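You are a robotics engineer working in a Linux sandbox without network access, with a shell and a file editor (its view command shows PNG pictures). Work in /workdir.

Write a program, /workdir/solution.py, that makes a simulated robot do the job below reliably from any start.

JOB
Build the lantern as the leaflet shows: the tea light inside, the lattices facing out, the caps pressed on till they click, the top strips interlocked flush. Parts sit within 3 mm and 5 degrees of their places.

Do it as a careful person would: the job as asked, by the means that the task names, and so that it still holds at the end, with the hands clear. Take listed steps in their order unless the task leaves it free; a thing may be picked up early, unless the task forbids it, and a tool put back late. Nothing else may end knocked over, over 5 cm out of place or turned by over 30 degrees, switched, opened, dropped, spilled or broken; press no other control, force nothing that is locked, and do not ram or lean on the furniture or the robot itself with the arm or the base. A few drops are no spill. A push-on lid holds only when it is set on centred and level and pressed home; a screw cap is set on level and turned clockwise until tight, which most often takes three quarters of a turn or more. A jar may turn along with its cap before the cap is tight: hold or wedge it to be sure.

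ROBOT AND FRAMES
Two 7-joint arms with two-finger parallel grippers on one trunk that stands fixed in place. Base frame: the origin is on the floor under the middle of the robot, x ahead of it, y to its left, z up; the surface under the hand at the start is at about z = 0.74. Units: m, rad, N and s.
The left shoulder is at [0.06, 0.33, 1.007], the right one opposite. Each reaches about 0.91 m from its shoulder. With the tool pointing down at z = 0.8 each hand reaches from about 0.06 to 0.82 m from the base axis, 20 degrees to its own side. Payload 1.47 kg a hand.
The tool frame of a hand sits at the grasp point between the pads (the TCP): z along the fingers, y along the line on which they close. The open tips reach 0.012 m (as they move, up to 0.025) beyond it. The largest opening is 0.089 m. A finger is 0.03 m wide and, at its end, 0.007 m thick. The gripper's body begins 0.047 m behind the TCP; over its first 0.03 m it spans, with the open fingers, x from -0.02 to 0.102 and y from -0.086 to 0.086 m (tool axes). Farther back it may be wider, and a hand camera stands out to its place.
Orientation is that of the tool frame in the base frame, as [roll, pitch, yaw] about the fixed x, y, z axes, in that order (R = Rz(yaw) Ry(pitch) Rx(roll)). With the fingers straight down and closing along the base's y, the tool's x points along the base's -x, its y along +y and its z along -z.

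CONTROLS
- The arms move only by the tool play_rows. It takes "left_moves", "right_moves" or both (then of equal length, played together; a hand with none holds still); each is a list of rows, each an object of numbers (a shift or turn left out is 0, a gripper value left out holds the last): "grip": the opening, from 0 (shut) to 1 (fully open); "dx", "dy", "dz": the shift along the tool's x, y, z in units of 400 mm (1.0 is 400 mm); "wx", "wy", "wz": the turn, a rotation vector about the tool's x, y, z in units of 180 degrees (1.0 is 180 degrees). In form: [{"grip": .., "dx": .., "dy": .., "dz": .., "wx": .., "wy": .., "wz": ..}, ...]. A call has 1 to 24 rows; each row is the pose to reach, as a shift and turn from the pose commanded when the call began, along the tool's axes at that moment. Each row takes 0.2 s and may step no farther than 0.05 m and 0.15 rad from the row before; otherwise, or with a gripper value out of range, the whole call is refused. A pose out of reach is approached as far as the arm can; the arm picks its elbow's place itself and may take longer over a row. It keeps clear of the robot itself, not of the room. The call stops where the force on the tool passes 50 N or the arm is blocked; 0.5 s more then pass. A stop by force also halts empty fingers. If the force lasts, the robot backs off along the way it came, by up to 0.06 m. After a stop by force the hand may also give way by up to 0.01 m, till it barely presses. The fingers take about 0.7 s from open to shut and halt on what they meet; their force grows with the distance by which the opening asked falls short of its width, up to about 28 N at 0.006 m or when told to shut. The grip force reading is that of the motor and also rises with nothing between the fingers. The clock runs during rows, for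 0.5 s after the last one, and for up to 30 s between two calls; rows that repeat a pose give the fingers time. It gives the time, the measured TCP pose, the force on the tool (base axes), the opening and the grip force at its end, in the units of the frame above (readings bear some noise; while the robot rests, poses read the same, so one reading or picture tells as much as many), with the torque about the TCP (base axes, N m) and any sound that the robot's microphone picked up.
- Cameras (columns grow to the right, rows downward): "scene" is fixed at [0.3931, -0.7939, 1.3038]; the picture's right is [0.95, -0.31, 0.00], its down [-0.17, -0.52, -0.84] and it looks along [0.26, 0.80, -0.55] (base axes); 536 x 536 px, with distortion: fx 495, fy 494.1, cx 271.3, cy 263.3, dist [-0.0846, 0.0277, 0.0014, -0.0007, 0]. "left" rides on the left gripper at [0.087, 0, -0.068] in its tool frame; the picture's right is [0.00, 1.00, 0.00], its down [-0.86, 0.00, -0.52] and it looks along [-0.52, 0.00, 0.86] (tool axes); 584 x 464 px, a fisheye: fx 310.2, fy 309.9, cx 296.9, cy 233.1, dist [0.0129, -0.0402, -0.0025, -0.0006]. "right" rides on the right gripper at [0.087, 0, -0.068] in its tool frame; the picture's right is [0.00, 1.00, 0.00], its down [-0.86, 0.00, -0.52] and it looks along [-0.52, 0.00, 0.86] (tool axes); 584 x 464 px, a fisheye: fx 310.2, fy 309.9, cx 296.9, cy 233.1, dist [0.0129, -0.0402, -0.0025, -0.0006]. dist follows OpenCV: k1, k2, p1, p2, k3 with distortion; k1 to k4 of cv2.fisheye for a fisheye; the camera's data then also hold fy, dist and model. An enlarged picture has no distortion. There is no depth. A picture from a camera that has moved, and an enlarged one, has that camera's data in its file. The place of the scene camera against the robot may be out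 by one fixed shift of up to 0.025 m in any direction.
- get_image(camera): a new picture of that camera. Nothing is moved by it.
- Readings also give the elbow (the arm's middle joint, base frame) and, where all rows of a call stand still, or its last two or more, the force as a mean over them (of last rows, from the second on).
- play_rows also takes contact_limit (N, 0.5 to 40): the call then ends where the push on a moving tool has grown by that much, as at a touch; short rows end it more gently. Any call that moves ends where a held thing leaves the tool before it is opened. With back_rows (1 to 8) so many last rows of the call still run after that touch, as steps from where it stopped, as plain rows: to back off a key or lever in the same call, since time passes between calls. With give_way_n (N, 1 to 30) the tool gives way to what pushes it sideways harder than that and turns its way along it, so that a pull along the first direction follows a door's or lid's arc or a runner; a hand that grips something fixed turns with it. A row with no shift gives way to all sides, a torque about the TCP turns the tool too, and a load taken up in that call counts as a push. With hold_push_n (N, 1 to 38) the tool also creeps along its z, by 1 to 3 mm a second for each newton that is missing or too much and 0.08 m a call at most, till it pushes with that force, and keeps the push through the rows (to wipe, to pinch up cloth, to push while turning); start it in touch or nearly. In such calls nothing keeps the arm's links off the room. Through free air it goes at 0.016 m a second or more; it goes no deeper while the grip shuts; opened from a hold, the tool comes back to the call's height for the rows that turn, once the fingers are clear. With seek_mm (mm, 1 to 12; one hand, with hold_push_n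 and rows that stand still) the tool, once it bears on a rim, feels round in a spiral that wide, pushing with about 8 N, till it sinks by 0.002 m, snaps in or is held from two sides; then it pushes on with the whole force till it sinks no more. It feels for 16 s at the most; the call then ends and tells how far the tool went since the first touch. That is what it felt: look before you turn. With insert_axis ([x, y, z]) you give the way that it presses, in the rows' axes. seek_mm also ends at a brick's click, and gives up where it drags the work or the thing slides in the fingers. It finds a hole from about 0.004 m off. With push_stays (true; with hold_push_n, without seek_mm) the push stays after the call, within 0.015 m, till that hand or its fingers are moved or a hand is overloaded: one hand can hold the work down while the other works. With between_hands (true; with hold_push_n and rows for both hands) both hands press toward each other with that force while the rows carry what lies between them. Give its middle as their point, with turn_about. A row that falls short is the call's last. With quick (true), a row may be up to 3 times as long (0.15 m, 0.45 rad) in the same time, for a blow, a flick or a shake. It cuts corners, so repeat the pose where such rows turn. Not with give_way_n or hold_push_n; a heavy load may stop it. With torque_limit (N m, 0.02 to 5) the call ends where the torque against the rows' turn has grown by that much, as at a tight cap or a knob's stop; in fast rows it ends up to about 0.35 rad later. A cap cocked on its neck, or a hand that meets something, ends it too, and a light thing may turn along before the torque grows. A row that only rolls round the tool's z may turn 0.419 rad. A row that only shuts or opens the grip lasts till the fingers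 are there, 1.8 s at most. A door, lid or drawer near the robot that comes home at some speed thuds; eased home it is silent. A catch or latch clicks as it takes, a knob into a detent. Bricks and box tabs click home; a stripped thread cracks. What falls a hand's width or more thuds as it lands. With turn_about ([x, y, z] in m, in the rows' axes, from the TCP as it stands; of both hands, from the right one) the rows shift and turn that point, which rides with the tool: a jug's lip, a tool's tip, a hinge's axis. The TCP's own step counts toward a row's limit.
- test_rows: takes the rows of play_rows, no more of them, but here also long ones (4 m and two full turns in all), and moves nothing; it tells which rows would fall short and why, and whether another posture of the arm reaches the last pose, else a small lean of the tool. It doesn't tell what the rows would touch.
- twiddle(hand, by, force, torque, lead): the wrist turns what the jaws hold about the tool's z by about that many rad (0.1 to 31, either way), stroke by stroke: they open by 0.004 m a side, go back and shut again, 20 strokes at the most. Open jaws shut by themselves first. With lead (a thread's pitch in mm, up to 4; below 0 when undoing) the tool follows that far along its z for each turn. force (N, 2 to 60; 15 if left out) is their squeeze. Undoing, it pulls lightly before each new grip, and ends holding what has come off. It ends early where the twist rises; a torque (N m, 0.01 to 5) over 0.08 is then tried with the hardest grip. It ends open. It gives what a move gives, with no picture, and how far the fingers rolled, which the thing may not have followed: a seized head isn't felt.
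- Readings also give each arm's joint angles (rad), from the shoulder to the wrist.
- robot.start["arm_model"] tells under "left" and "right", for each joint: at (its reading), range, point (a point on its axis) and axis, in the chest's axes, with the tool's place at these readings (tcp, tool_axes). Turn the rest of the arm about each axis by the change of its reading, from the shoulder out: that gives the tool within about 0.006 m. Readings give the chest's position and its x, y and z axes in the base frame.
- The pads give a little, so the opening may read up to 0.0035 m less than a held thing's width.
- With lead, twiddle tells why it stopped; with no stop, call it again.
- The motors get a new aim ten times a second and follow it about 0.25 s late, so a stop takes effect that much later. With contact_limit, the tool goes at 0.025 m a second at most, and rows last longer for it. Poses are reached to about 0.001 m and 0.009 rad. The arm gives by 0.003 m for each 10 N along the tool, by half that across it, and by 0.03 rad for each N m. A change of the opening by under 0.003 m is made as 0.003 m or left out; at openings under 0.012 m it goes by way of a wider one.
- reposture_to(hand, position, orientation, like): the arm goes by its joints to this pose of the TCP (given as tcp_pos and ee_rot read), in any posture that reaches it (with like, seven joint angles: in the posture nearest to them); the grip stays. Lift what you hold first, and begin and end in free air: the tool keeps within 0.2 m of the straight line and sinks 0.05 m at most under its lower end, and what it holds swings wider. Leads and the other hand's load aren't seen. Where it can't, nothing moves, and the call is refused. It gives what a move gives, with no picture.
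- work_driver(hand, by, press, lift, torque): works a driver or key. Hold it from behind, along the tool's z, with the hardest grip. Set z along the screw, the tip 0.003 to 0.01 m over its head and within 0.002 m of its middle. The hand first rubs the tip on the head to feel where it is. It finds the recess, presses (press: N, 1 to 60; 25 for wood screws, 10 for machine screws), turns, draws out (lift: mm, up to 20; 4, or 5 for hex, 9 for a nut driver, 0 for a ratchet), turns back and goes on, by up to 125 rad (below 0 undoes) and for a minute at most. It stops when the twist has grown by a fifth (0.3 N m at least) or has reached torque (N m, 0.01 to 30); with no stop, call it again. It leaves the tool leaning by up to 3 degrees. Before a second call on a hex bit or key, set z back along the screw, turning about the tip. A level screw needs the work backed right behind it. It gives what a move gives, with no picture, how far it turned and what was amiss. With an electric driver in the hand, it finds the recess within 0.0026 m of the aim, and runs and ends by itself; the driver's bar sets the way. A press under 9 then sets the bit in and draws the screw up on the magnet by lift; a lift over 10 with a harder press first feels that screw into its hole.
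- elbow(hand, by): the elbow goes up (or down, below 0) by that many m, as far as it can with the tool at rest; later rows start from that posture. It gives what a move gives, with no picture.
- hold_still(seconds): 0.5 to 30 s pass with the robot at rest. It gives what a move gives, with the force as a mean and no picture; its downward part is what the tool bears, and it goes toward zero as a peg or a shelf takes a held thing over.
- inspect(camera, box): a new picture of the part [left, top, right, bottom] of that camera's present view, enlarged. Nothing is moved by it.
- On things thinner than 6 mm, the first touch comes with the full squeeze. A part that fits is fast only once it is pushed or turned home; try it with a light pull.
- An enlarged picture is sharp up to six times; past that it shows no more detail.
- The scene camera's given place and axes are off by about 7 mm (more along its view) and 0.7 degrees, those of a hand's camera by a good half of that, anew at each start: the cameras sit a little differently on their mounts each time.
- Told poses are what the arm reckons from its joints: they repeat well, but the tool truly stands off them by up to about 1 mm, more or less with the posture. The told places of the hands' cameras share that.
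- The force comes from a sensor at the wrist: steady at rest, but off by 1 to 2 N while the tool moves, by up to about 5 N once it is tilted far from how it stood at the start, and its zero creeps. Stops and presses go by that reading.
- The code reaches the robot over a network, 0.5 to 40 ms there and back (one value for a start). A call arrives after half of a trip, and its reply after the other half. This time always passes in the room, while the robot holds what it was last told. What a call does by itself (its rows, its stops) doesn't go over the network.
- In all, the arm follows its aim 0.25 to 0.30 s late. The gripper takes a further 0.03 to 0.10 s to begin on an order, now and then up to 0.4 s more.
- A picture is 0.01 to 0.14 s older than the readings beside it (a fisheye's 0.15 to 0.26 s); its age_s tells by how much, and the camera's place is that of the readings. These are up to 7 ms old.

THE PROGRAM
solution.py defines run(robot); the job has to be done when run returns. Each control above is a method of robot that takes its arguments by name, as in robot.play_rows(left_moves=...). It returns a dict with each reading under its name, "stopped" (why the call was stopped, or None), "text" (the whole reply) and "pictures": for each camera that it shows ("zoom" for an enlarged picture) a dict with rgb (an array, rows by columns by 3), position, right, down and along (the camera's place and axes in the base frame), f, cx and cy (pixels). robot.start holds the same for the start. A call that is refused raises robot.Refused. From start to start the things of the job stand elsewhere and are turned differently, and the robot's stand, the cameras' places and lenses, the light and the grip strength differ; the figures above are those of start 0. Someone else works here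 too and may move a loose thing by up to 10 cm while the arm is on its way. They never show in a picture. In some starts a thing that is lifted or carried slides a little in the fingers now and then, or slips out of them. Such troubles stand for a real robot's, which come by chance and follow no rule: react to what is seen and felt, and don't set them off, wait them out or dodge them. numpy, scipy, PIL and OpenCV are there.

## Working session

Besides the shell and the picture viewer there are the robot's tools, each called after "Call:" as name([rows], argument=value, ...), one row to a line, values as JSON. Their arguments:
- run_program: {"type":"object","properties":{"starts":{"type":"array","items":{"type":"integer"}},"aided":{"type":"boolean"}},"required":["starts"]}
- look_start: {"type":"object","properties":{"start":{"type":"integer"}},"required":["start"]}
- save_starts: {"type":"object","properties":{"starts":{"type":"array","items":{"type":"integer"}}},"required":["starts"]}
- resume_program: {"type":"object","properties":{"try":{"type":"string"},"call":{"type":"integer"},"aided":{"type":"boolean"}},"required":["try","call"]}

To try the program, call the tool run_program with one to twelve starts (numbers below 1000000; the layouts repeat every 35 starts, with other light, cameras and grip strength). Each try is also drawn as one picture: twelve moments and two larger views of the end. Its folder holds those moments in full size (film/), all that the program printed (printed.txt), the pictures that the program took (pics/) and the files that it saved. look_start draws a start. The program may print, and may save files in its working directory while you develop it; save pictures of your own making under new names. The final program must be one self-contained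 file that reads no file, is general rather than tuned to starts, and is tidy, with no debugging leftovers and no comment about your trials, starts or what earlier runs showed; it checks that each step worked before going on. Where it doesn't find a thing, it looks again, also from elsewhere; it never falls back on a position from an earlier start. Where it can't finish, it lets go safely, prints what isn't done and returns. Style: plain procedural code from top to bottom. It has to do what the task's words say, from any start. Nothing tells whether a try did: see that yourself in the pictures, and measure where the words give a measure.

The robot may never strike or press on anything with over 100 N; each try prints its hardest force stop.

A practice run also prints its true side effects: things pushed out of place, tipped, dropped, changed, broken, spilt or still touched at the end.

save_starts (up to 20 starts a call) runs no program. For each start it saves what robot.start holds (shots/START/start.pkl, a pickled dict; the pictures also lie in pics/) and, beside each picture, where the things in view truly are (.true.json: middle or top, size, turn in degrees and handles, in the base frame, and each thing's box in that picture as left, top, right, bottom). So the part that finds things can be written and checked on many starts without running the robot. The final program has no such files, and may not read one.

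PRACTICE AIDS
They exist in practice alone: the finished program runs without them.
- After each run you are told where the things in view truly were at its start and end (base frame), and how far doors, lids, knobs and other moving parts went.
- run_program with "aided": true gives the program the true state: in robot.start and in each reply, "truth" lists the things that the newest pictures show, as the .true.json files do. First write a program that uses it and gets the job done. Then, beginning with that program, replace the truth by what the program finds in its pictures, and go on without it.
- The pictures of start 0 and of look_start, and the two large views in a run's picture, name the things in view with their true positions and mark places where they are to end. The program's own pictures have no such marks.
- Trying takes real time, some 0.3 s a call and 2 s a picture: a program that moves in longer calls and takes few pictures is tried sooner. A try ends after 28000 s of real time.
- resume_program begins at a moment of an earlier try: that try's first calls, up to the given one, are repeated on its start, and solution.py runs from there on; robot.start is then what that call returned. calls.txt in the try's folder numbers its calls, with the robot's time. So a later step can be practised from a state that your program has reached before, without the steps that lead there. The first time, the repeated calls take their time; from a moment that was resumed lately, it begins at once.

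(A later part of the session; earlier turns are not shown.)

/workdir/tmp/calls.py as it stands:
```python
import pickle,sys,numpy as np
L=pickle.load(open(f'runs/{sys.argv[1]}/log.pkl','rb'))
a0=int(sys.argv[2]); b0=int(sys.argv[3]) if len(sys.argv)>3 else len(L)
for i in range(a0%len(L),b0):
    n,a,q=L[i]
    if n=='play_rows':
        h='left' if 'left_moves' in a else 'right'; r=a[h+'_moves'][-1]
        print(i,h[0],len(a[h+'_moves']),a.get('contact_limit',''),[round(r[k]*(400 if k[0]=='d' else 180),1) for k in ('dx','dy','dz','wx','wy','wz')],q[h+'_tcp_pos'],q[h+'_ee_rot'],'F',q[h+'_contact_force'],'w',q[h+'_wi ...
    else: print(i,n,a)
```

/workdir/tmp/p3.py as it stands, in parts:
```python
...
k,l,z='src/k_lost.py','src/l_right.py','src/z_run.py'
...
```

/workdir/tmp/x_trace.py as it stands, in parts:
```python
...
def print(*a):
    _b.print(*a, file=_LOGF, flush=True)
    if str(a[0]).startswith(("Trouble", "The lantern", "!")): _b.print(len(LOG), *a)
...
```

Call:
run_program(starts=[350004,630008,425])

```text
start 350004: the program ran to its end; ended at 799 s after 480 calls; force stops 0; side effects: none; picture: runs/057_start350004/film.png
truly, at the start (base frame, m): 
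truly, at the end (base frame, m): lantern base middle [0.517, 0.115, 0.751], turned 68.0 degrees; battery tea light middle [0.518, 0.115, 0.776], turned 131.0 degrees; grooved post middle [0.547, 0.043, 0.83], turned 69.0 degrees; lattice panel middle [0.539, 0.165, 0.824], turned 158.0 degrees; notched strip middle [0.526, 0.134, 0.901], turned -22.0 degrees; grooved post middle [0.446, 0.084, 0.83], turned -22.0 degrees; lattice panel middle [0.568, 0.094, 0.824], turned 68.0 degrees; notched strip middle [0.51, 0.095, 0.901], turned -22.0 degrees; grooved post middle [0.589, 0.145, 0.83], turned 158.0 degrees; lattice panel middle [0.466, 0.136, 0.824], turned -112.0 degrees; notched strip middle [0.499, 0.123, 0.901], turned -112.0 degrees; grooved post middle [0.487, 0.186, 0.83], turned -112.0 degrees; lattice panel middle [0.497, 0.064, 0.824], turned -22.0 degrees; notched strip middle [0.537, 0.107, 0.901], turned -112.0 degrees; lantern top frame middle [0.518, 0.115, 0.894], turned 158.0 degrees; cherry cap middle [0.547, 0.043, 0.911], turned -162.0 degrees
479 The lantern is built.

start 630008: the program ran to its end; ended at 721 s after 423 calls; force stops 0; side effects: none; picture: runs/057_start630008/film.png
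truly, at the start (base frame, m): lantern base middle [0.598, 0.05, 0.751], turned 14.0 degrees; battery tea light middle [0.355, 0.248, 0.76], turned 169.0 degrees; grooved post middle [0.42, -0.12, 0.826], turned -180.0 degrees; lattice panel middle [0.43, 0.23, 0.806], turned -90.0 degrees; notched strip middle [0.451, 0.095, 0.748], turned 120.0 degrees; grooved post middle [0.485, -0.12, 0.826], turned 90.0 degrees; lattice panel middle [0.49, 0.23, 0.806], turned -90.0 degrees; notched strip middle [0.428, -0.263, 0.748], turned 81.0 degrees; grooved post middle [0.55, -0.12, 0.826], turned 90.0 degrees; lattice panel middle [0.55, 0.23, 0.806], turned -90.0 degrees; notched strip middle [0.524, -0.239, 0.748], turned -62.0 degrees; grooved post middle [0.615, -0.12, 0.826], turned -180.0 degrees; lattice panel middle [0.61, 0.23, 0.806], turned -90.0 degrees; notched strip middle [0.582, -0.245, 0.748], turned -87.0 degrees; lantern top frame middle [0.596, 0.432, 0.747], turned -99.0 degrees; cherry cap middle [0.398, -0.354, 0.749], turned -96.0 degrees
truly, at the end (base frame, m): lantern base middle [0.551, 0.049, 0.751], turned 18.0 degrees; battery tea light middle [0.551, 0.049, 0.776], turned 130.0 degrees; grooved post middle [0.587, 0.118, 0.83], turned -162.0 degrees; lattice panel middle [0.604, 0.066, 0.824], turned 108.0 degrees; notched strip middle [0.572, 0.055, 0.901], turned 109.0 degrees; grooved post middle [0.621, 0.014, 0.83], turned 108.0 degrees; lattice panel middle [0.569, -0.003, 0.824], turned 18.0 degrees; notched strip middle [0.532, 0.042, 0.901], turned 108.0 degrees; grooved post middle [0.517, -0.021, 0.83], turned 18.0 degrees; lattice panel middle [0.534, 0.102, 0.824], turned -162.0 degrees; notched strip middle [0.545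, 0.069, 0.901], turned 18.0 degrees; grooved post middle [0.482, 0.084, 0.83], turned -72.0 degrees; lattice panel middle [0.5, 0.031, 0.824], turned -72.0 degrees; notched strip middle [0.558, 0.029, 0.901], turned 18.0 degrees; lantern top frame middle [0.552, 0.049, 0.894], turned -162.0 degrees; cherry cap middle [0.587, 0.118, 0.911], turned 42.0 degrees
422 The lantern is built.

start 425: the program ran to its end; ended at 931 s after 505 calls; force stops 0; side effects: none; picture: runs/057_start425/film.png
truly, at the start (base frame, m): 
truly, at the end (base frame, m): lantern base middle [0.525, 0.098, 0.751], turned -112.0 degrees; battery tea light middle [0.526, 0.098, 0.776], turned -161.0 degrees; grooved post middle [0.596, 0.129, 0.83], turned 158.0 degrees; lattice panel middle [0.546, 0.149, 0.824], turned 158.0 degrees; notched strip middle [0.506, 0.106, 0.901], turned 68.0 degrees; grooved post middle [0.454, 0.067, 0.83], turned -22.0 degrees; lattice panel middle [0.576, 0.078, 0.824], turned 68.0 degrees; notched strip middle [0.545, 0.09, 0.901], turned 68.0 degrees; grooved post middle [0.556, 0.026, 0.83], turned 68.0 degrees; lattice panel middle [0.474, 0.118, 0.824], turned -112.0 degrees; notched strip middle [0.533, 0.118, 0.901], turned 158.0 degrees; grooved post middle [0.494, 0.17, 0.83], turned -112.0 degrees; lattice panel middle [0.505, 0.046, 0.824], turned -22.0 degrees; notched strip middle [0.518, 0.079, 0.901], turned 158.0 degrees; lantern top frame middle [0.525, 0.098, 0.894], turned -112.0 degrees; cherry cap middle [0.556, 0.026, 0.911], turned -124.0 degrees
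46 Trouble: the light is not in the fingers
504 The lantern is built.
```

```bash
cd /workdir && cp tmp/final_054.py solution.py && md5sum solution.py && python tmp/calls.py 057_start425 38 48 | cut -c1-330; grep -n "frame" runs/057_start630008/trace.txt runs/057_start425/trace.txt | head -30; ls runs/056_start630008/pics | head -90 | tr '\n' ' '
```

```text
83ac6a3485cf03b33227257233f82d0f  solution.py
38 r 24  [-212.2, -555.5, 156.5, 0.0, 0.0, -148.1] [0.5256, -0.0379, 0.9634] [3.14, 0.005, 1.887] F [-0.1, -0.3, -0.2] w 0.0522  
39 r 10  [86.1, 65.3, 148.5, -0.0, 0.0, -26.9] [0.561, 0.0632, 0.8147] [-3.14, 0.002, 2.355] F [-0.2, 0.0, 0.3] w 0.0522  
40 inspect {'camera': 'right', 'box': [231, 166, 371, 306]}
41 r 2  [0.2, -0.5, 8.8, -0.1, 0.1, -0.1] [0.5602, 0.0639, 0.8061] [-3.14, 0.002, 2.356] F [-0.1, -0.4, 0.3] w 0.0522  
42 r 7 5 [-0.0, -0.0, 30.0, 0.0, 0.0, 0.0] [0.5607, 0.0637, 0.7754] [-3.14, 0.002, 2.355] F [-0.2, -0.1, 0.2] w 0.0522  
43 r 1  [0.0, 0.0, 0.0, 0.0, 0.0, 0.0] [0.5607, 0.0639, 0.7759] [3.138, -0.003, 2.354] F [-0.2, -0.2, 0.2] w 0.0374  
44 r 3 10 [0.0, 0.0, -10.0, 0.0, 0.0, 0.0] [0.5607, 0.0636, 0.7861] [3.136, -0.003, 2.354] F [-0.2, -0.4, -0.2] w 0.0374  
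45 r 24  [-109.8, -91.0, -180.2, -0.0, -0.1, 120.0] [0.57, -0.0401, 0.9662] [-3.14, 0.002, 0.838] F [-0.2, -0.2, -0.1] w 0.0  ['heard: thud', 'stopped in row 20 (right hand): the held thing left the tool; the commanded pose is now the measured one']
46 r 13  [-422.1, 124.4, -133.2, -15.8, 28.1, 36.4] [0.3799, -0.4368, 1.0995] [3.028, -0.538, 0.215] F [-0.5, -0.3, 0.0] w 0.0889  
47 get_image {'camera': 'right'}
runs/057_start630008/trace.txt:185:    #45 frame m=0.98 [-1.43 -0.59 -0.8   0.01 -0.01 -0.27]
runs/057_start630008/trace.txt:187:frame left 0
runs/057_start630008/trace.txt:189:    #46 frame m=0.97 [ 0.42  1.06 -0.8   0.18 -0.03  0.27]
runs/057_start630008/trace.txt:193:    #47 frame m=0.96 [-0.34 -0.23  0.09  0.14 -0.13 -0.44]
runs/057_start425/trace.txt:228:    #57 frame m=0.95 [-1.95  0.18 -2.18  0.15  0.14 -0.09]
runs/057_start425/trace.txt:230:frame left 0
runs/057_start425/trace.txt:232:    #58 frame m=0.97 [ 0.15  0.17 -1.04 -0.01 -0.16 -0.05]
runs/057_start425/trace.txt:235:    #59 frame m=0.97 [ 0.17  0.01 -1.1   0.04 -0.14 -0.04]
runs/057_start425/trace.txt:239:    #60 frame m=0.97 [-0.03 -0.12 -0.33  0.14 -0.02  0.13]
000_left.json 000_left.png 000_right.json 000_right.png 000_scene.json 000_scene.png 008_right.json 008_right.png 011_right.json 011_right.png 013_right.json 013_right.png 016_right.json 016_right.png 018_right.json 018_right.png 021_right.json 021_right.png 023_right.json 023_right.png 026_right.json 026_right.png 030_left.json 030_left.png 033_left.json 033_left.png 035_left.json 035_left.png 038_left.json 038_left.png 040_left.json 040_left.png 043_left.json 043_left.png 045_left.json 045_left.png 048_left.json 048_left.png 052_zoom.json 052_zoom.png 059_zoom.json 059_zoom.png 061_zoom.json 061_zoom.png 068_zoom.json 068_zoom.png 075_zoom.json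 075_zoom.png 084_right.json 084_right.png 086_zoom.json 086_zoom.png 093_zoom.json 093_zoom.png 100_zoom.json 100_zoom.png 104_zoom.json 104_zoom.png 111_zoom.json 111_zoom.png 114_zoom.json 114_zoom.png 119_zoom.json 119_zoom.png 122_zoom.json 122_zoom.png 128_zoom.json 128_zoom.png 132_zoom.json 132_zoom.png 137_zoom.json 137_zoom.png 140_zoom.json 140_zoom.png 146_zoom.json 146_zoom.png 149_zoom.json 149_zoom.png 155_zoom.json 155_zoom.png 159_zoom.json 159_zoom.png 165_zoom.json 165_zoom.png 167_zoom.json 167_zoom.png 169_zoom.json 169_zoom.png 175_zoom.json 175_zoom.png 
```

View /workdir/runs/056_start630008/film.png

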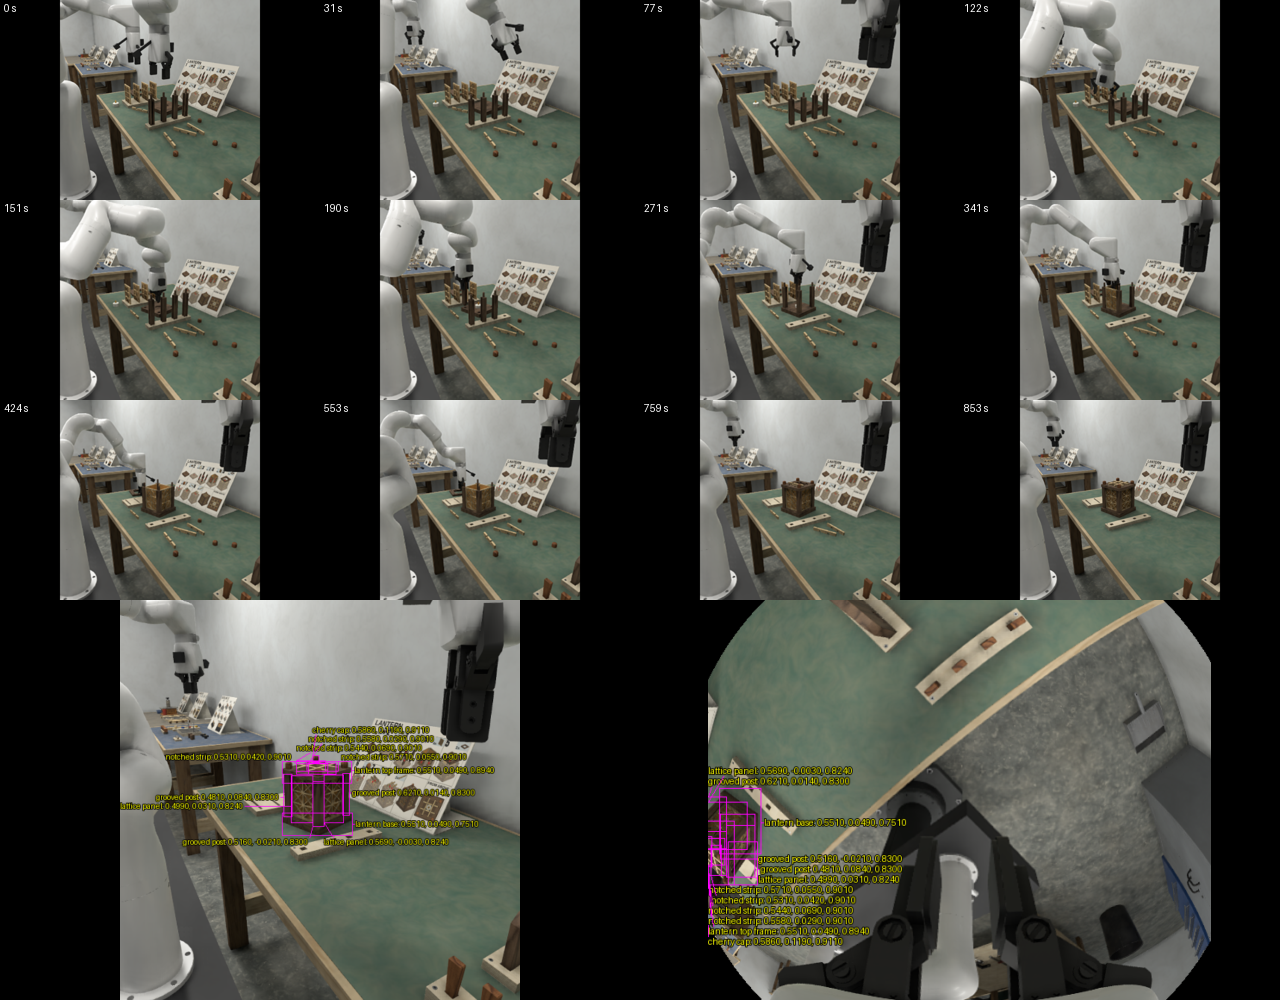

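```bash
cd /workdir && python - <<'E'
import glob,re
from PIL import Image, ImageDraw
def calls(d):
    return [l.split() for l in open(d+'/calls.txt')]
def resurvey(d):
    P=sorted(glob.glob(d+'/pics/*.png'))
    k=[i for i,p in enumerate(P) if 'zoom' not in p]
    # first run of >=6 non-zoom pictures after the first survey
    for i in range(22,len(P)-6):
        if all('zoom' not in p for p in P[i:i+7]): yield i; 
W=320
rows=[]
for d in ('runs/056_start630008','runs/054_start425'):
    P=sorted(glob.glob(d+'/pics/*.png'))
    idx=list(resurvey(d)); firsts=[i for i in idx if i-1 not in idx]
    i=firsts[-1]; print(d,firsts,[p[-14:] for p in P[i-2:i+1]])
    n=int(P[i-1].split('/')[-1][:3]); print([ ' '.join(c) for c in calls(d)[n-2:n+8]])
    rows.append([P[i-1],P[i+8],P[i+9],P[i+16],P[i+17]])
M=Image.new('RGB',(5*W,len(rows)*W))
for r,row in enumerate(rows):
    for c,p in enumerate(row):
        im=Image.open(p).convert('RGB'); im.thumbnail((W,W)); ImageDraw.Draw(im).text((4,4),p[5:20]+p[-14:],fill=(255,255,0)); M.paste(im,(c*W,r*W))
M.save('tmp/fr.jpg',quality=88)
E
```

```text
runs/056_start630008 [65] ['s/263_zoom.png', 's/265_zoom.png', '/274_right.png']
['264 492.6 s play_rows', '265 492.6 s get_image', '266 494.4 s play_rows', '267 494.4 s get_image', '268 499.0 s play_rows', '269 499.0 s get_image', '270 517.3 s play_rows', '271 517.3 s get_image', '272 519.9 s play_rows', '273 519.9 s get_image']
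runs/054_start425 [23, 77] ['s/306_zoom.png', 's/309_zoom.png', '/317_right.png']
['308 650.9 s get_image', '309 655.5 s play_rows', '310 655.5 s get_image', '311 674.6 s play_rows', '312 674.6 s get_image', '313 678.2 s play_rows', '314 680.2 s reposture_to', '315 683.3 s play_rows', '316 683.3 s get_image', '317 688.4 s play_rows']
```

View /workdir/tmp/fr.jpg

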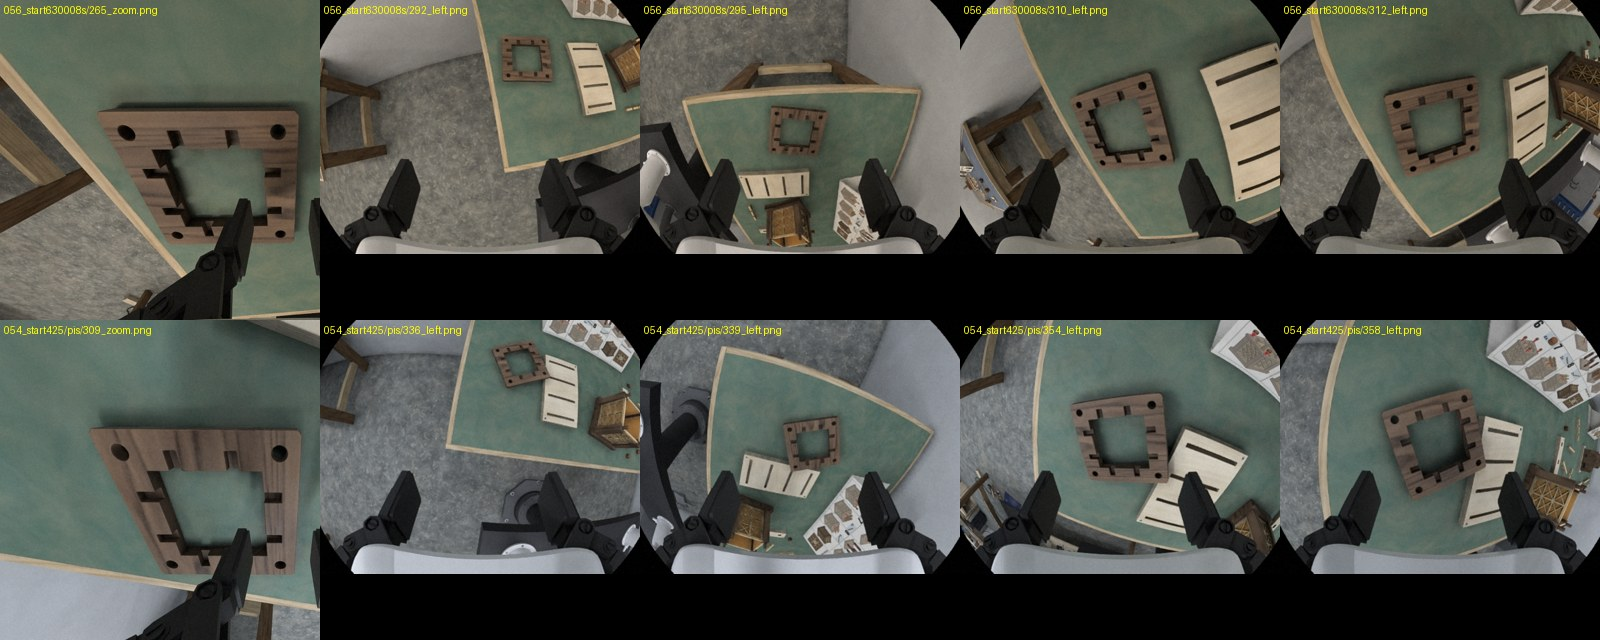

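```bash
cd /workdir && for d in runs/0*_start*; do if [ -f $d/printed.txt ] && ! grep -qi "drop" $d/printed.txt $d/trace.txt 2>/dev/null; then n=$(wc -l < $d/calls.txt); t=$(grep -h -o "the [a-z ]* is not in the fingers" $d/printed.txt | sed 's/ is not in the fingers//; s/the //' | tr '\n' ','); [ -n "$t" ] && echo "$d $n $t"; fi; done; sed -n 246,262p runs/056_start630008/calls.txt; grep -n "get_image\|inspect" runs/056_start630008/calls.txt | sed -n 62,68p
```

```text
runs/014_start48 145 panel,
runs/015_start52 219 panel,
runs/019_start79 283 panel,
runs/020_start76 519 upper strip,
runs/020_start79 454 frame,
runs/020_start82 330 panel,
runs/023_start111 485 lower strip,
runs/023_start115 272 post,
runs/023_start127 233 light,
runs/035_start234 528 panel,cap,
runs/035_start238 488 cap,
runs/036_start250 485 panel,
runs/036_start252 587 frame,lower strip,
runs/036_start259 572 post,
runs/036_start260 545 post,
runs/037_start287 681 panel,
runs/053_start410 498 cap,
runs/054_start425 530 light,frame,
runs/056_start630008 473 frame,
runs/057_start425 505 light,
246 451.6 s get_image
247 456.3 s play_rows
248 456.4 s get_image
249 458.1 s play_rows
250 458.1 s get_image
251 462.7 s play_rows
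252 462.7 s get_image
253 467.5 s play_rows
254 470.6 s play_rows
255 470.6 s get_image
256 475.2 s play_rows
257 475.2 s get_image
258 479.8 s play_rows
259 479.9 s get_image
260 483.8 s play_rows
261 483.8 s get_image
262 487.8 s play_rows
230:230 421.1 s inspect
238:238 434.4 s get_image
240:240 439.0 s get_image
242:242 443.6 s get_image
244:244 447.6 s get_image
246:246 451.6 s get_image
248:248 456.4 s get_image
```

```bash
cd /workdir && sed -n 1,120p src/i_plan.py | cut -c1-175
```

```text
# ---------------------------------------------------------------- choosing a grasp

def places(kind):
    """Where a part of this kind belongs, in the base's axes: (name of the place, pose), with every turn that is as good."""
    quarter = [level(0, 0, 0, k * np.pi / 2) for k in range(4)]
    any_turn = np.arange(12) * np.pi / 6
    if kind == "light":
        return [(0, level(0, 0, 16 * MM, yaw)) for yaw in any_turn]
    if kind == "post":
        return [(k, quarter[k] @ level(-55 * MM, -55 * MM, 22 * MM)) for k in range(4)]
    if kind == "panel":
        return [(k, quarter[k] @ level(0, -55 * MM, 22 * MM)) for k in range(4)]
    if kind == "frame":
        return [(0, quarter[k] @ level(0, 0, 147 * MM)) for k in range(4)]
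    if kind == "cap":
        return [(k, quarter[k] @ level(-55 * MM, -55 * MM, 161 * MM, yaw)) for k in range(4) for yaw in any_turn]
    return [(k, quarter[k] @ level(0, -21 * MM, 153 * MM, yaw)) for k in range(4) for yaw in (0, np.pi)]


def free_places(kind):
    taken = [part["place"] for part in seated() if part["kind"] == kind]
    if kind.endswith("strip"):
        lower = [part["place"] for part in seated() if part["kind"] == "lower strip"]
        if lower:
            taken += [k for k in range(4) if (k % 2 == lower[0] % 2) == (kind == "upper strip")]
    return [(name, seat) for name, seat in places(kind) if name not in taken]


def seated():
    return [part for part in cell["parts"] if "seat" in part]


def of_kind(kind):
    return [part for part in cell["parts"] if part["kind"] == kind]


def pinch(point, yaw, tilt, thickness, across=0.0, depth=0.0):
    """A grasp in the part's axes, with the pads' spot (across, depth behind their tips) at the point. Lengths in mm."""
    T = aim((0, 0, 0), yaw, -tilt * np.array([np.cos(yaw), np.sin(yaw)]))
    spot = np.array([across * MM, 0, tip_reach(thickness * MM) - depth * MM])
    T = shifted(T, np.array(point) * MM - T[:3, :3] @ spot)
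    return dict(pose=T, closing=T, thickness=thickness * MM, width=thickness * MM + 2 * SPARE, cost=tilt if tilt > 0 else -1.5 * tilt)


def askew(grasp, point, roll, swivel):
    """The grasp begun with the hand rolled or swivelled about the point, for more reach; the part turns to match as the fingers shut."""
    closing = pose(np.array(point) * MM, turn((roll, 0, swivel))) @ pose(-np.array(point) * MM) @ grasp["pose"]
    return dict(grasp, closing=closing, width=grasp["width"] + 0.044 * abs(np.tan(swivel)), cost=grasp["cost"] + 0.4 + abs(roll) + abs(swivel))


def low_pinch(x, y, lowest, yaw, tilt, thickness, aside=0.0):
    """A grasp whose lowest finger corner is at that height; when tilted, the pads take the part nearer to that corner."""
    across = -aside * np.clip(tilt / (25 * DEG), -1, 1)
    return pinch((x, y, lowest + 15 * abs(np.sin(tilt)) + across * np.sin(tilt)), yaw, tilt, thickness, across)


def grasps(kind):
    tilts = np.array([0, 10, 20, 30, 40, 45, 50, 55, -10, -20, -30]) * DEG
    half_turns, quarter_turns, any_turn = (np.arange(n) * 2 * np.pi / n for n in (2, 4, 24))
    if kind == "light":
        return [low_pinch(0, 0, 9, yaw, tilt, 38, 8) for yaw in any_turn for tilt in tilts]
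    if kind == "cap":
        return [low_pinch(0, 0, 3, yaw, tilt, 20, 9) for yaw in any_turn for tilt in tilts]
    if kind == "post":
        return [pinch((0, 0, 103), yaw, tilt, 22, depth=19) for yaw in quarter_turns for tilt in tilts]
    if kind == "panel":
        square = [pinch((0, 0, 103), yaw, tilt, 6, depth=19) for yaw in half_turns for tilt in tilts]
        return square + [askew(grasp, (0, 0, 103), roll * DEG, 0) for grasp in square for roll in (-3, 3)]
    if kind == "frame":
        return [low_pinch(56 * np.cos(side), 56 * np.sin(side), 2.5, side + np.pi / 2 + yaw, tilt, 28)
                for side in quarter_turns for yaw in half_turns for tilt in tilts[abs(tilts) < 25 * DEG]]
    choices = []
    for x, yaw, tilt, swivel in itertools.product((0, -40, 40), half_turns, tilts, (0, -15, 15, -30, 30, -45, 45)):
        grasp = low_pinch(x, 0, 3, yaw, tilt, 8, 3)
        grasp["cost"] += 0.35 * (x != 0)
        if not swivel or not x:
            choices.append(askew(grasp, (x, 0, 0), 0, swivel * DEG) if swivel else grasp)
    return choices


def grip_spots(kind):
    """Where any two fingers can take a part: a point (mm), the line on which they close, and the thickness there."""
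    x, y = np.eye(3)[:2]
    if kind in ROUND:
        point, thickness = ((0, 0, 9), 38) if kind == "light" else ((0, 0, 8), 20)
        return [(point, turn(UP * a) @ x, thickness) for a in np.arange(12) * np.pi / 12]
    if kind == "post":
        spots = [(z * UP + aside * np.cross(line, UP), line, 22) for line in (x, y) for aside in (-6, 0, 6) for z in (8, 35, 65, 92, 117)]
        return spots + [(-7 * UP, line, 14) for line in (x, y)]
    if kind == "panel":
        return [((u, 0, z), y, 6) for u in (-38, -19, 0, 19, 38) for z in (10, 36, 62, 88, 114) if abs(u) > 30 or abs(z - 62) > 30]
    if kind == "frame":
        return [(56 * line + 7 * UP, line, 28) for line in (x, -x, y, -y)]
    return [((u, 0, 8), y, 8) for u in (0, -40, 40)] + [((u, v, 8), UP, 16) for u in (0, -8, 8, -40, 40) for v in (-1.5, 1.5)]


@functools.cache
def any_grasps(kind):
    """Grasps from every side, for a part that has fallen. A round one may also be let go tilted, to settle by itself.
    A panel's free edge may also be taken aslant, with the fingers open wide; it lines up with them as it is lifted."""
    choices, middle = [], middle_of(kind)
    for (point, line, thickness), sign in itertools.product(grip_spots(kind), (1, -1)):
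        first = unit(np.cross(line, UP if abs(line[2]) < 0.5 else (1, 0, 0)))
        tried = []
        for angle, depth, across in itertools.product(np.arange(36) * 10 * DEG, (2.5, 5, 9, 14), (0, -8, 8, -12.5, 12.5)):
            fingers = turn(line * angle) @ first
            axes = np.c_[np.cross(sign * line, fingers), sign * line, fingers]
            T = pose(np.array(point) * MM - axes @ (across * MM, 0, tip_reach(thickness * MM) - depth * MM), axes)
            cost = 1 / depth + 0.01 * abs(across) + 2 * np.linalg.norm(np.array(point) * MM - middle)
            tried.append(dict(pose=T, closing=T, thickness=thickness * MM, width=thickness * MM + 2 * SPARE, cost=cost))
        poses, body = np.array([grasp["pose"] for grasp in tried]), SHAPES[kind]["boxes"]
        clear = np.minimum(gaps(poses, gripper_boxes(thickness * MM + 2 * SPARE), body), gaps(backed_off(poses), gripper_boxes(0), body)) > 4 * MM
        choices += itertools.compress(tried, clear)
    for grasp, tilt in itertools.product(choices * (kind in ROUND), (-25, 25)):
        tilted = pose(middle + UP * 0.007, turn(grasp["pose"][:3, 1] * tilt * DEG)) @ pose(-middle) @ grasp["pose"]
        choices.append(dict(grasp, pose=tilted, cost=grasp["cost"] + 0.2))
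    for grasp, roll in itertools.product(choices * (kind == "panel"), (-28, 28)):
        closing = grasp["pose"] @ pose(UP * 0.015, turn((roll * DEG, 0, 0))) @ pose(-UP * 0.015)
```

Call:
run_program(starts=[35012,105013,175014,245015,315016,385017,455018,525019,595020,665021,735022,805023])

```text
start 35012: the program ran to its end; ended at 773 s after 439 calls; force stops 0; side effects: none; picture: runs/058_start35012/film.png
truly, at the start (base frame, m): lantern base middle [0.585, 0.19, 0.751], turned -90.0 degrees; battery tea light middle [0.708, 0.234, 0.76], turned 47.0 degrees; grooved post middle [0.47, 0.03, 0.826], turned -180.0 degrees; lattice panel middle [0.48, 0.38, 0.806], turned -90.0 degrees; notched strip middle [0.749, -0.003, 0.748], turned 24.0 degrees; grooved post middle [0.535, 0.03, 0.826], turned 90.0 degrees; lattice panel middle [0.54, 0.38, 0.806], turned -90.0 degrees; notched strip middle [0.431, 0.111, 0.748], turned -20.0 degrees; grooved post middle [0.6, 0.03, 0.826], turned 90.0 degrees; lattice panel middle [0.6, 0.38, 0.806], turned -90.0 degrees; notched strip middle [0.694, -0.124, 0.748], turned -97.0 degrees; grooved post middle [0.665, 0.03, 0.826], turned -180.0 degrees; lattice panel middle [0.66, 0.38, 0.806], turned -90.0 degrees; notched strip middle [0.622, -0.073, 0.748], turned -71.0 degrees; lantern top frame middle [0.553, 0.591, 0.747], turned 56.0 degrees; cherry cap middle [0.408, -0.011, 0.749], turned 142.0 degrees
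truly, at the end (base frame, m): lantern base middle [0.485, 0.152, 0.751], turned -88.0 degrees; battery tea light middle [0.486, 0.153, 0.776], turned 19.0 degrees; grooved post middle [0.429, 0.206, 0.83], turned -88.0 degrees; lattice panel middle [0.54, 0.154, 0.824], turned 92.0 degrees; notched strip middle [0.507, 0.153, 0.901], turned 92.0 degrees; grooved post middle [0.539, 0.209, 0.83], turned -178.0 degrees; lattice panel middle [0.484, 0.208, 0.824], turned -178.0 degrees; notched strip middle [0.465, 0.152, 0.901], turned -88.0 degrees; grooved post middle [0.432, 0.096, 0.83], turned 2.0 degrees; lattice panel middle [0.488, 0.097, 0.824], turned 2.0 degrees; notched strip middle [0.487, 0.132, 0.901], turned -178.0 degrees; grooved post middle [0.542, 0.099, 0.83], turned 92.0 degrees; lattice panel middle [0.43, 0.151, 0.824], turned -88.0 degrees; notched strip middle [0.486, 0.174, 0.901], turned 2.0 degrees; lantern top frame middle [0.486, 0.153, 0.894], turned 2.0 degrees; cherry cap middle [0.539, 0.209, 0.911], turned 146.0 degrees
The lantern is built.

start 105013: the program ran to its end; ended at 940 s after 501 calls; force stops 0; side effects: none; picture: runs/058_start105013/film.png
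truly, at the start (base frame, m): 
truly, at the end (base frame, m): lantern base middle [0.508, 0.125, 0.751], turned -51.0 degrees; battery tea light middle [0.509, 0.126, 0.776], turned 109.0 degrees; grooved post middle [0.517, 0.203, 0.83], turned -142.0 degrees; lattice panel middle [0.552, 0.16, 0.824], turned 128.0 degrees; notched strip middle [0.492, 0.113, 0.901], turned -51.0 degrees; grooved post middle [0.5, 0.048, 0.83], turned 38.0 degrees; lattice panel middle [0.474, 0.169, 0.824], turned -141.0 degrees; notched strip middle [0.525, 0.139, 0.901], turned -52.0 degrees; grooved post middle [0.586, 0.117, 0.83], turned 128.0 degrees; lattice panel middle [0.543, 0.082, 0.824], turned 39.0 degrees; notched strip middle [0.522, 0.109, 0.901], turned 39.0 degrees; grooved post middle [0.431, 0.134, 0.83], turned -52.0 degrees; lattice panel middle [0.466, 0.091, 0.824], turned -52.0 degrees; notched strip middle [0.496, 0.142, 0.901], turned -141.0 degrees; lantern top frame middle [0.509, 0.126, 0.894], turned -51.0 degrees; cherry cap middle [0.5, 0.048, 0.911], turned -148.0 degrees
Trouble: the cap is not where it was
The lantern is built.

start 175014: the program ran to its end; ended at 887 s after 477 calls; force stops 0; side effects: none; picture: runs/058_start175014/film.png
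truly, at the start (base frame, m): 
truly, at the end (base frame, m): lantern base middle [0.543, 0.116, 0.751], turned -84.0 degrees; battery tea light middle [0.543, 0.116, 0.776], turned -112.0 degrees; grooved post middle [0.592, 0.176, 0.83], turned -174.0 degrees; lattice panel middle [0.598, 0.121, 0.824], turned 96.0 degrees; notched strip middle [0.545, 0.096, 0.901], turned -174.0 degrees; grooved post middle [0.603, 0.067, 0.83], turned 96.0 degrees; lattice panel middle [0.549, 0.061, 0.824], turned 6.0 degrees; notched strip middle [0.541, 0.137, 0.901], turned -174.0 degrees; grooved post middle [0.494, 0.056, 0.83], turned 6.0 degrees; lattice panel middle [0.488, 0.11, 0.824], turned -84.0 degrees; notched strip middle [0.522, 0.114, 0.901], turned -84.0 degrees; grooved post middle [0.483, 0.165, 0.83], turned -84.0 degrees; lattice panel middle [0.538, 0.171, 0.824], turned -174.0 degrees; notched strip middle [0.564, 0.119, 0.901], turned -84.0 degrees; lantern top frame middle [0.543, 0.116, 0.894], turned 6.0 degrees; cherry cap middle [0.483, 0.165, 0.911], turned 78.0 degrees
Trouble: the cap is not in the fingers
The lantern is built.

start 245015: the program ran to its end; ended at 828 s after 461 calls; force stops 0; side effects: none; picture: runs/058_start245015/film.png
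truly, at the start (base frame, m): 
truly, at the end (base frame, m): lantern base middle [0.529, 0.081, 0.751], turned 113.0 degrees; battery tea light middle [0.529, 0.082, 0.776], turned 35.0 degrees; grooved post middle [0.558, 0.153, 0.83], turned -157.0 degrees; lattice panel middle [0.552, 0.031, 0.824], turned 23.0 degrees; notched strip middle [0.55, 0.089, 0.901], turned 113.0 degrees; grooved post middle [0.501, 0.009, 0.83], turned 23.0 degrees; lattice panel middle [0.58, 0.103, 0.824], turned 113.0 degrees; notched strip middle [0.511, 0.073, 0.901], turned 113.0 degrees; grooved post middle [0.602, 0.053, 0.83], turned 113.0 degrees; lattice panel middle [0.508, 0.132, 0.824], turned -157.0 degrees; notched strip middle [0.539, 0.062, 0.901], turned -157.0 degrees; grooved post middle [0.457, 0.11, 0.83], turned -67.0 degrees; lattice panel middle [0.479, 0.059, 0.824], turned -67.0 degrees; notched strip middle [0.522, 0.1, 0.901], turned -157.0 degrees; lantern top frame middle [0.53, 0.081, 0.894], turned 113.0 degrees; cherry cap middle [0.457, 0.11, 0.911], turned -131.0 degrees
Trouble: the light is not where it was
The lantern is built.

start 315016: the program ran to its end; ended at 923 s after 494 calls; force stops 0; side effects: none; picture: runs/058_start315016/film.png
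truly, at the start (base frame, m): 
truly, at the end (base frame, m): lantern base middle [0.504, 0.149, 0.751], turned -91.0 degrees; battery tea light middle [0.504, 0.15, 0.776], turned -174.0 degrees; grooved post middle [0.45, 0.205, 0.83], turned -91.0 degrees; lattice panel middle [0.505, 0.204, 0.824], turned 179.0 degrees; notched strip middle [0.504, 0.128, 0.901], turned 179.0 degrees; grooved post middle [0.56, 0.203, 0.83], turned 180.0 degrees; lattice panel middle [0.503, 0.094, 0.824], turned -1.0 degrees; notched strip middle [0.505, 0.17, 0.901], turned -1.0 degrees; grooved post middle [0.448, 0.095, 0.83], turned -1.0 degrees; lattice panel middle [0.448, 0.15, 0.824], turned -91.0 degrees; notched strip middle [0.525, 0.149, 0.901], turned -91.0 degrees; grooved post middle [0.558, 0.093, 0.83], turned 89.0 degrees; lattice panel middle [0.559, 0.148, 0.824], turned 89.0 degrees; notched strip middle [0.483, 0.15, 0.901], turned -91.0 degrees; lantern top frame middle [0.504, 0.149, 0.894], turned -1.0 degrees; cherry cap middle [0.45, 0.205, 0.911], turned 30.0 degrees
Trouble: the light is not in the fingers
The lantern is built.

start 385017: the program ran to its end; ended at 926 s after 515 calls; force stops 0; side effects: none; picture: runs/058_start385017/film.png
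truly, at the start (base frame, m): 
truly, at the end (base frame, m): lantern base middle [0.461, 0.185, 0.751], turned 68.0 degrees; battery tea light middle [0.461, 0.185, 0.776], turned -176.0 degrees; grooved post middle [0.431, 0.256, 0.83], turned -112.0 degrees; lattice panel middle [0.482, 0.236, 0.824], turned 158.0 degrees; notched strip middle [0.454, 0.166, 0.901], turned -22.0 degrees; grooved post middle [0.39, 0.154, 0.83], turned -22.0 degrees; lattice panel middle [0.441, 0.134, 0.824], turned -22.0 degrees; notched strip middle [0.47, 0.205, 0.901], turned -22.0 degrees; grooved post middle [0.492, 0.113, 0.83], turned 68.0 degrees; lattice panel middle [0.512, 0.165, 0.824], turned 68.0 degrees; notched strip middle [0.482, 0.178, 0.901], turned 68.0 degrees; grooved post middle [0.533, 0.215, 0.83], turned 158.0 degrees; lattice panel middle [0.41, 0.206, 0.824], turned -112.0 degrees; notched strip middle [0.442, 0.193, 0.901], turned 68.0 degrees; lantern top frame middle [0.462, 0.185, 0.894], turned -22.0 degrees; cherry cap middle [0.39, 0.154, 0.911], turned 75.0 degrees
Trouble: the fingers met something over the frame
Trouble: the frame is not where it was
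The lantern is built.

start 455018: the program ran to its end; ended at 779 s after 429 calls; force stops 0; side effects: none; picture: runs/058_start455018/film.png
truly, at the start (base frame, m): lantern base middle [0.72, 0.215, 0.751], turned 97.0 degrees; battery tea light middle [0.449, -0.186, 0.76], turned 134.0 degrees; grooved post middle [0.52, 0.03, 0.826], turned 180.0 degrees; lattice panel middle [0.53, 0.38, 0.806], turned -90.0 degrees; notched strip middle [0.506, 0.196, 0.748], turned 78.0 degrees; grooved post middle [0.585, 0.03, 0.826], turned 90.0 degrees; lattice panel middle [0.59, 0.38, 0.806], turned -90.0 degrees; notched strip middle [0.465, -0.079, 0.748], turned 25.0 degrees; grooved post middle [0.65, 0.03, 0.826], turned 90.0 degrees; lattice panel middle [0.65, 0.38, 0.806], turned -90.0 degrees; notched strip middle [0.569, -0.142, 0.748], turned -87.0 degrees; grooved post middle [0.715, 0.03, 0.826], turned 180.0 degrees; lattice panel middle [0.71, 0.38, 0.806], turned -90.0 degrees; notched strip middle [0.666, -0.118, 0.748], turned -108.0 degrees; lantern top frame middle [0.539, 0.561, 0.747], turned -104.0 degrees; cherry cap middle [0.59, -0.283, 0.749], turned -106.0 degrees
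truly, at the end (base frame, m): lantern base middle [0.511, 0.155, 0.751], turned 84.0 degrees; battery tea light middle [0.511, 0.155, 0.776], turned 97.0 degrees; grooved post middle [0.462, 0.215, 0.83], turned -96.0 degrees; lattice panel middle [0.517, 0.21, 0.824], turned 174.0 degrees; notched strip middle [0.509, 0.134, 0.901], turned -6.0 degrees; grooved post middle [0.572, 0.203, 0.83], turned 174.0 degrees; lattice panel middle [0.506, 0.1, 0.824], turned -6.0 degrees; notched strip middle [0.513, 0.176, 0.901], turned -6.0 degrees; grooved post middle [0.45, 0.106, 0.83], turned -6.0 degrees; lattice panel middle [0.456, 0.161, 0.824], turned -96.0 degrees; notched strip middle [0.532, 0.153, 0.901], turned -96.0 degrees; grooved post middle [0.56, 0.094, 0.83], turned 83.0 degrees; lattice panel middle [0.566, 0.149, 0.824], turned 84.0 degrees; notched strip middle [0.49, 0.156, 0.901], turned -96.0 degrees; lantern top frame middle [0.511, 0.155, 0.894], turned 174.0 degrees; cherry cap middle [0.45, 0.106, 0.911], turned 126.0 degrees
The lantern is built.

start 525019: the program ran to its end; ended at 620 s after 360 calls; force stops 0; side effects: none; picture: runs/058_start525019/film.png
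truly, at the start (base frame, m): lantern base middle [0.563, 0.086, 0.751], turned -81.0 degrees; battery tea light middle [0.735, 0.239, 0.76], turned -144.0 degrees; grooved post middle [0.47, -0.07, 0.826], turned -180.0 degrees; lattice panel middle [0.48, 0.28, 0.806], turned -90.0 degrees; notched strip middle [0.464, -0.303, 0.748], turned 19.0 degrees; grooved post middle [0.535, -0.07, 0.826], turned 90.0 degrees; lattice panel middle [0.54, 0.28, 0.806], turned -90.0 degrees; notched strip middle [0.696, 0.066, 0.748], turned 121.0 degrees; grooved post middle [0.6, -0.07, 0.826], turned 90.0 degrees; lattice panel middle [0.6, 0.28, 0.806], turned -90.0 degrees; notched strip middle [0.558, -0.206, 0.748], turned -92.0 degrees; grooved post middle [0.665, -0.07, 0.826], turned -180.0 degrees; lattice panel middle [0.66, 0.28, 0.806], turned -90.0 degrees; notched strip middle [0.739, -0.14, 0.748], turned -83.0 degrees; lantern top frame middle [0.473, 0.46, 0.747], turned 146.0 degrees; cherry cap middle [0.84, -0.241, 0.749], turned 121.0 degrees
truly, at the end (base frame, m): lantern base middle [0.554, 0.08, 0.751], turned -80.0 degrees; battery tea light middle [0.554, 0.081, 0.776], turned -164.0 degrees; grooved post middle [0.599, 0.144, 0.83], turned -170.0 degrees; lattice panel middle [0.608, 0.089, 0.824], turned 100.0 degrees; notched strip middle [0.464, -0.303, 0.748], turned 19.0 degrees; grooved post middle [0.617, 0.035, 0.83], turned 100.0 degrees; lattice panel middle [0.564, 0.026, 0.824], turned 10.0 degrees; notched strip middle [0.696, 0.066, 0.748], turned 121.0 degrees; grooved post middle [0.509, 0.017, 0.83], turned 10.0 degrees; lattice panel middle [0.545, 0.134, 0.824], turned -170.0 degrees; notched strip middle [0.558,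 -0.206, 0.748], turned -92.0 degrees; grooved post middle [0.49, 0.125, 0.83], turned -80.0 degrees; lattice panel middle [0.499, 0.071, 0.824], turned -80.0 degrees; notched strip middle [0.739, -0.14, 0.748], turned -83.0 degrees; lantern top frame middle [0.554, 0.08, 0.894], turned -170.0 degrees; cherry cap middle [0.509, 0.016, 0.911], turned 68.0 degrees
Trouble: no free way for the left hand
Trouble: no free way for the left hand
Trouble: no free way for the left hand
Trouble: no free way for the left hand
Trouble: no free way for the left hand
The lantern is not finished: gave up on fit next
Not fitted: lower strip, upper strip
Caps not pressed home: 0

start 595020: the program ran to its end; ended at 923 s after 500 calls; force stops 0; side effects: none; picture: runs/058_start595020/film.png
truly, at the start (base frame, m): 
truly, at the end (base frame, m): lantern base middle [0.499, 0.163, 0.751], turned -21.0 degrees; battery tea light middle [0.5, 0.163, 0.776], turned -151.0 degrees; grooved post middle [0.428, 0.131, 0.83], turned -21.0 degrees; lattice panel middle [0.52, 0.214, 0.824], turned 159.0 degrees; notched strip middle [0.492, 0.143, 0.901], turned 159.0 degrees; grooved post middle [0.468, 0.234, 0.83], turned -111.0 degrees; lattice panel middle [0.48, 0.111, 0.824], turned -21.0 degrees; notched strip middle [0.508, 0.183, 0.901], turned -21.0 degrees; grooved post middle [0.531, 0.091, 0.83], turned 69.0 degrees; lattice panel middle [0.551, 0.142, 0.824], turned 68.0 degrees; notched strip middle [0.481, 0.171, 0.901], turned 69.0 degrees; grooved post middle [0.571, 0.194, 0.83], turned 158.0 degrees; lattice panel middle [0.448, 0.183, 0.824], turned -111.0 degrees; notched strip middle [0.52, 0.155, 0.901], turned 68.0 degrees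; lantern top frame middle [0.5, 0.163, 0.894], turned -111.0 degrees; cherry cap middle [0.428, 0.131, 0.911], turned 154.0 degrees
Trouble: the light is not where it was
The lantern is built.

start 665021: the program ran to its end; ended at 1052 s after 601 calls; force stops 0; side effects: none; picture: runs/058_start665021/film.png
truly, at the start (base frame, m): 
truly, at the end (base frame, m): lantern base middle [0.542, 0.034, 0.751], turned 116.0 degrees; battery tea light middle [0.543, 0.035, 0.776], turned -157.0 degrees; grooved post middle [0.568, 0.108, 0.83], turned -154.0 degrees; lattice panel middle [0.592, 0.058, 0.824], turned 116.0 degrees; notched strip middle [0.562, 0.044, 0.901], turned -64.0 degrees; grooved post middle [0.616, 0.009, 0.83], turned 116.0 degrees; lattice panel middle [0.567, -0.015, 0.824], turned 26.0 degrees; notched strip middle [0.524, 0.025, 0.901], turned -64.0 degrees; grooved post middle [0.517, -0.039, 0.83], turned 26.0 degrees; lattice panel middle [0.493, 0.01, 0.824], turned -64.0 degrees; notched strip middle [0.534, 0.054, 0.901], turned -154.0 degrees; grooved post middle [0.469, 0.06, 0.83], turned -64.0 degrees; lattice panel middle [0.518, 0.084, 0.824], turned -154.0 degrees; notched strip middle [0.552, 0.016, 0.901], turned 26.0 degrees; lantern top frame middle [0.543, 0.035, 0.894], turned 116.0 degrees; cherry cap middle [0.469, 0.06, 0.911], turned 106.0 degrees
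Trouble: the light is not in the fingers
Trouble: the upper strip does not go into its place
The lantern is built.

start 735022: the simulator could not run this start; take another

start 805023: the program ran to its end; ended at 1361 s after 647 calls; force stops 0; side effects: none; picture: runs/058_start805023/film.png
truly, at the start (base frame, m): lantern base middle [0.759, 0.208, 0.751], turned 103.0 degrees; battery tea light middle [0.483, 0.217, 0.76], turned 150.0 degrees; grooved post middle [0.57, 0.08, 0.826], turned 180.0 degrees; lattice panel middle [0.58, 0.43, 0.806], turned -90.0 degrees; notched strip middle [0.6, -0.22, 0.748], turned -171.0 degrees; grooved post middle [0.635, 0.08, 0.826], turned 90.0 degrees; lattice panel middle [0.64, 0.43, 0.806], turned -90.0 degrees; notched strip middle [0.561, 0.291, 0.748], turned 151.0 degrees; grooved post middle [0.7, 0.08, 0.826], turned 90.0 degrees; lattice panel middle [0.7, 0.43, 0.806], turned -90.0 degrees; notched strip middle [0.662, -0.044, 0.748], turned -61.0 degrees; grooved post middle [0.765, 0.08, 0.826], turned 180.0 degrees; lattice panel middle [0.76, 0.43, 0.806], turned -90.0 degrees; notched strip middle [0.736, -0.065, 0.748], turned -100.0 degrees; lantern top frame middle [0.726, 0.605, 0.747], turned 5.0 degrees; cherry cap middle [0.573, 0.213, 0.749], turned -176.0 degrees
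truly, at the end (base frame, m): lantern base middle [0.621, 0.244, 0.751], turned 113.0 degrees; battery tea light middle [0.621, 0.244, 0.776], turned 142.0 degrees; grooved post middle [0.549, 0.274, 0.83], turned -67.0 degrees; lattice panel middle [0.642, 0.193, 0.824], turned 23.0 degrees; notched strip middle [0.64, 0.252, 0.901], turned 113.0 degrees; grooved post middle [0.693, 0.214, 0.83], turned 112.0 degrees; lattice panel middle [0.672, 0.264, 0.824], turned 112.0 degrees; notched strip middle [0.601, 0.236, 0.901], turned 113.0 degrees; grooved post middle [0.591, 0.172, 0.83], turned 23.0 degrees; lattice panel middle [0.57, 0.222, 0.824], turned -67.0 degrees; notched strip middle [0.613, 0.263, 0.901], turned 23.0 degrees; grooved post middle [0.65, 0.316, 0.83], turned -158.0 degrees; lattice panel middle [0.6, 0.295, 0.824], turned -157.0 degrees; notched strip middle [0.629, 0.224, 0.901], turned -157.0 degrees; lantern top frame middle [0.621, 0.244, 0.894], turned -67.0 degrees; cherry cap middle [0.65, 0.316, 0.911], turned 175.0 degrees
Trouble: the post is not in the fingers
Trouble: the post is not where it was
The lantern is built.
```

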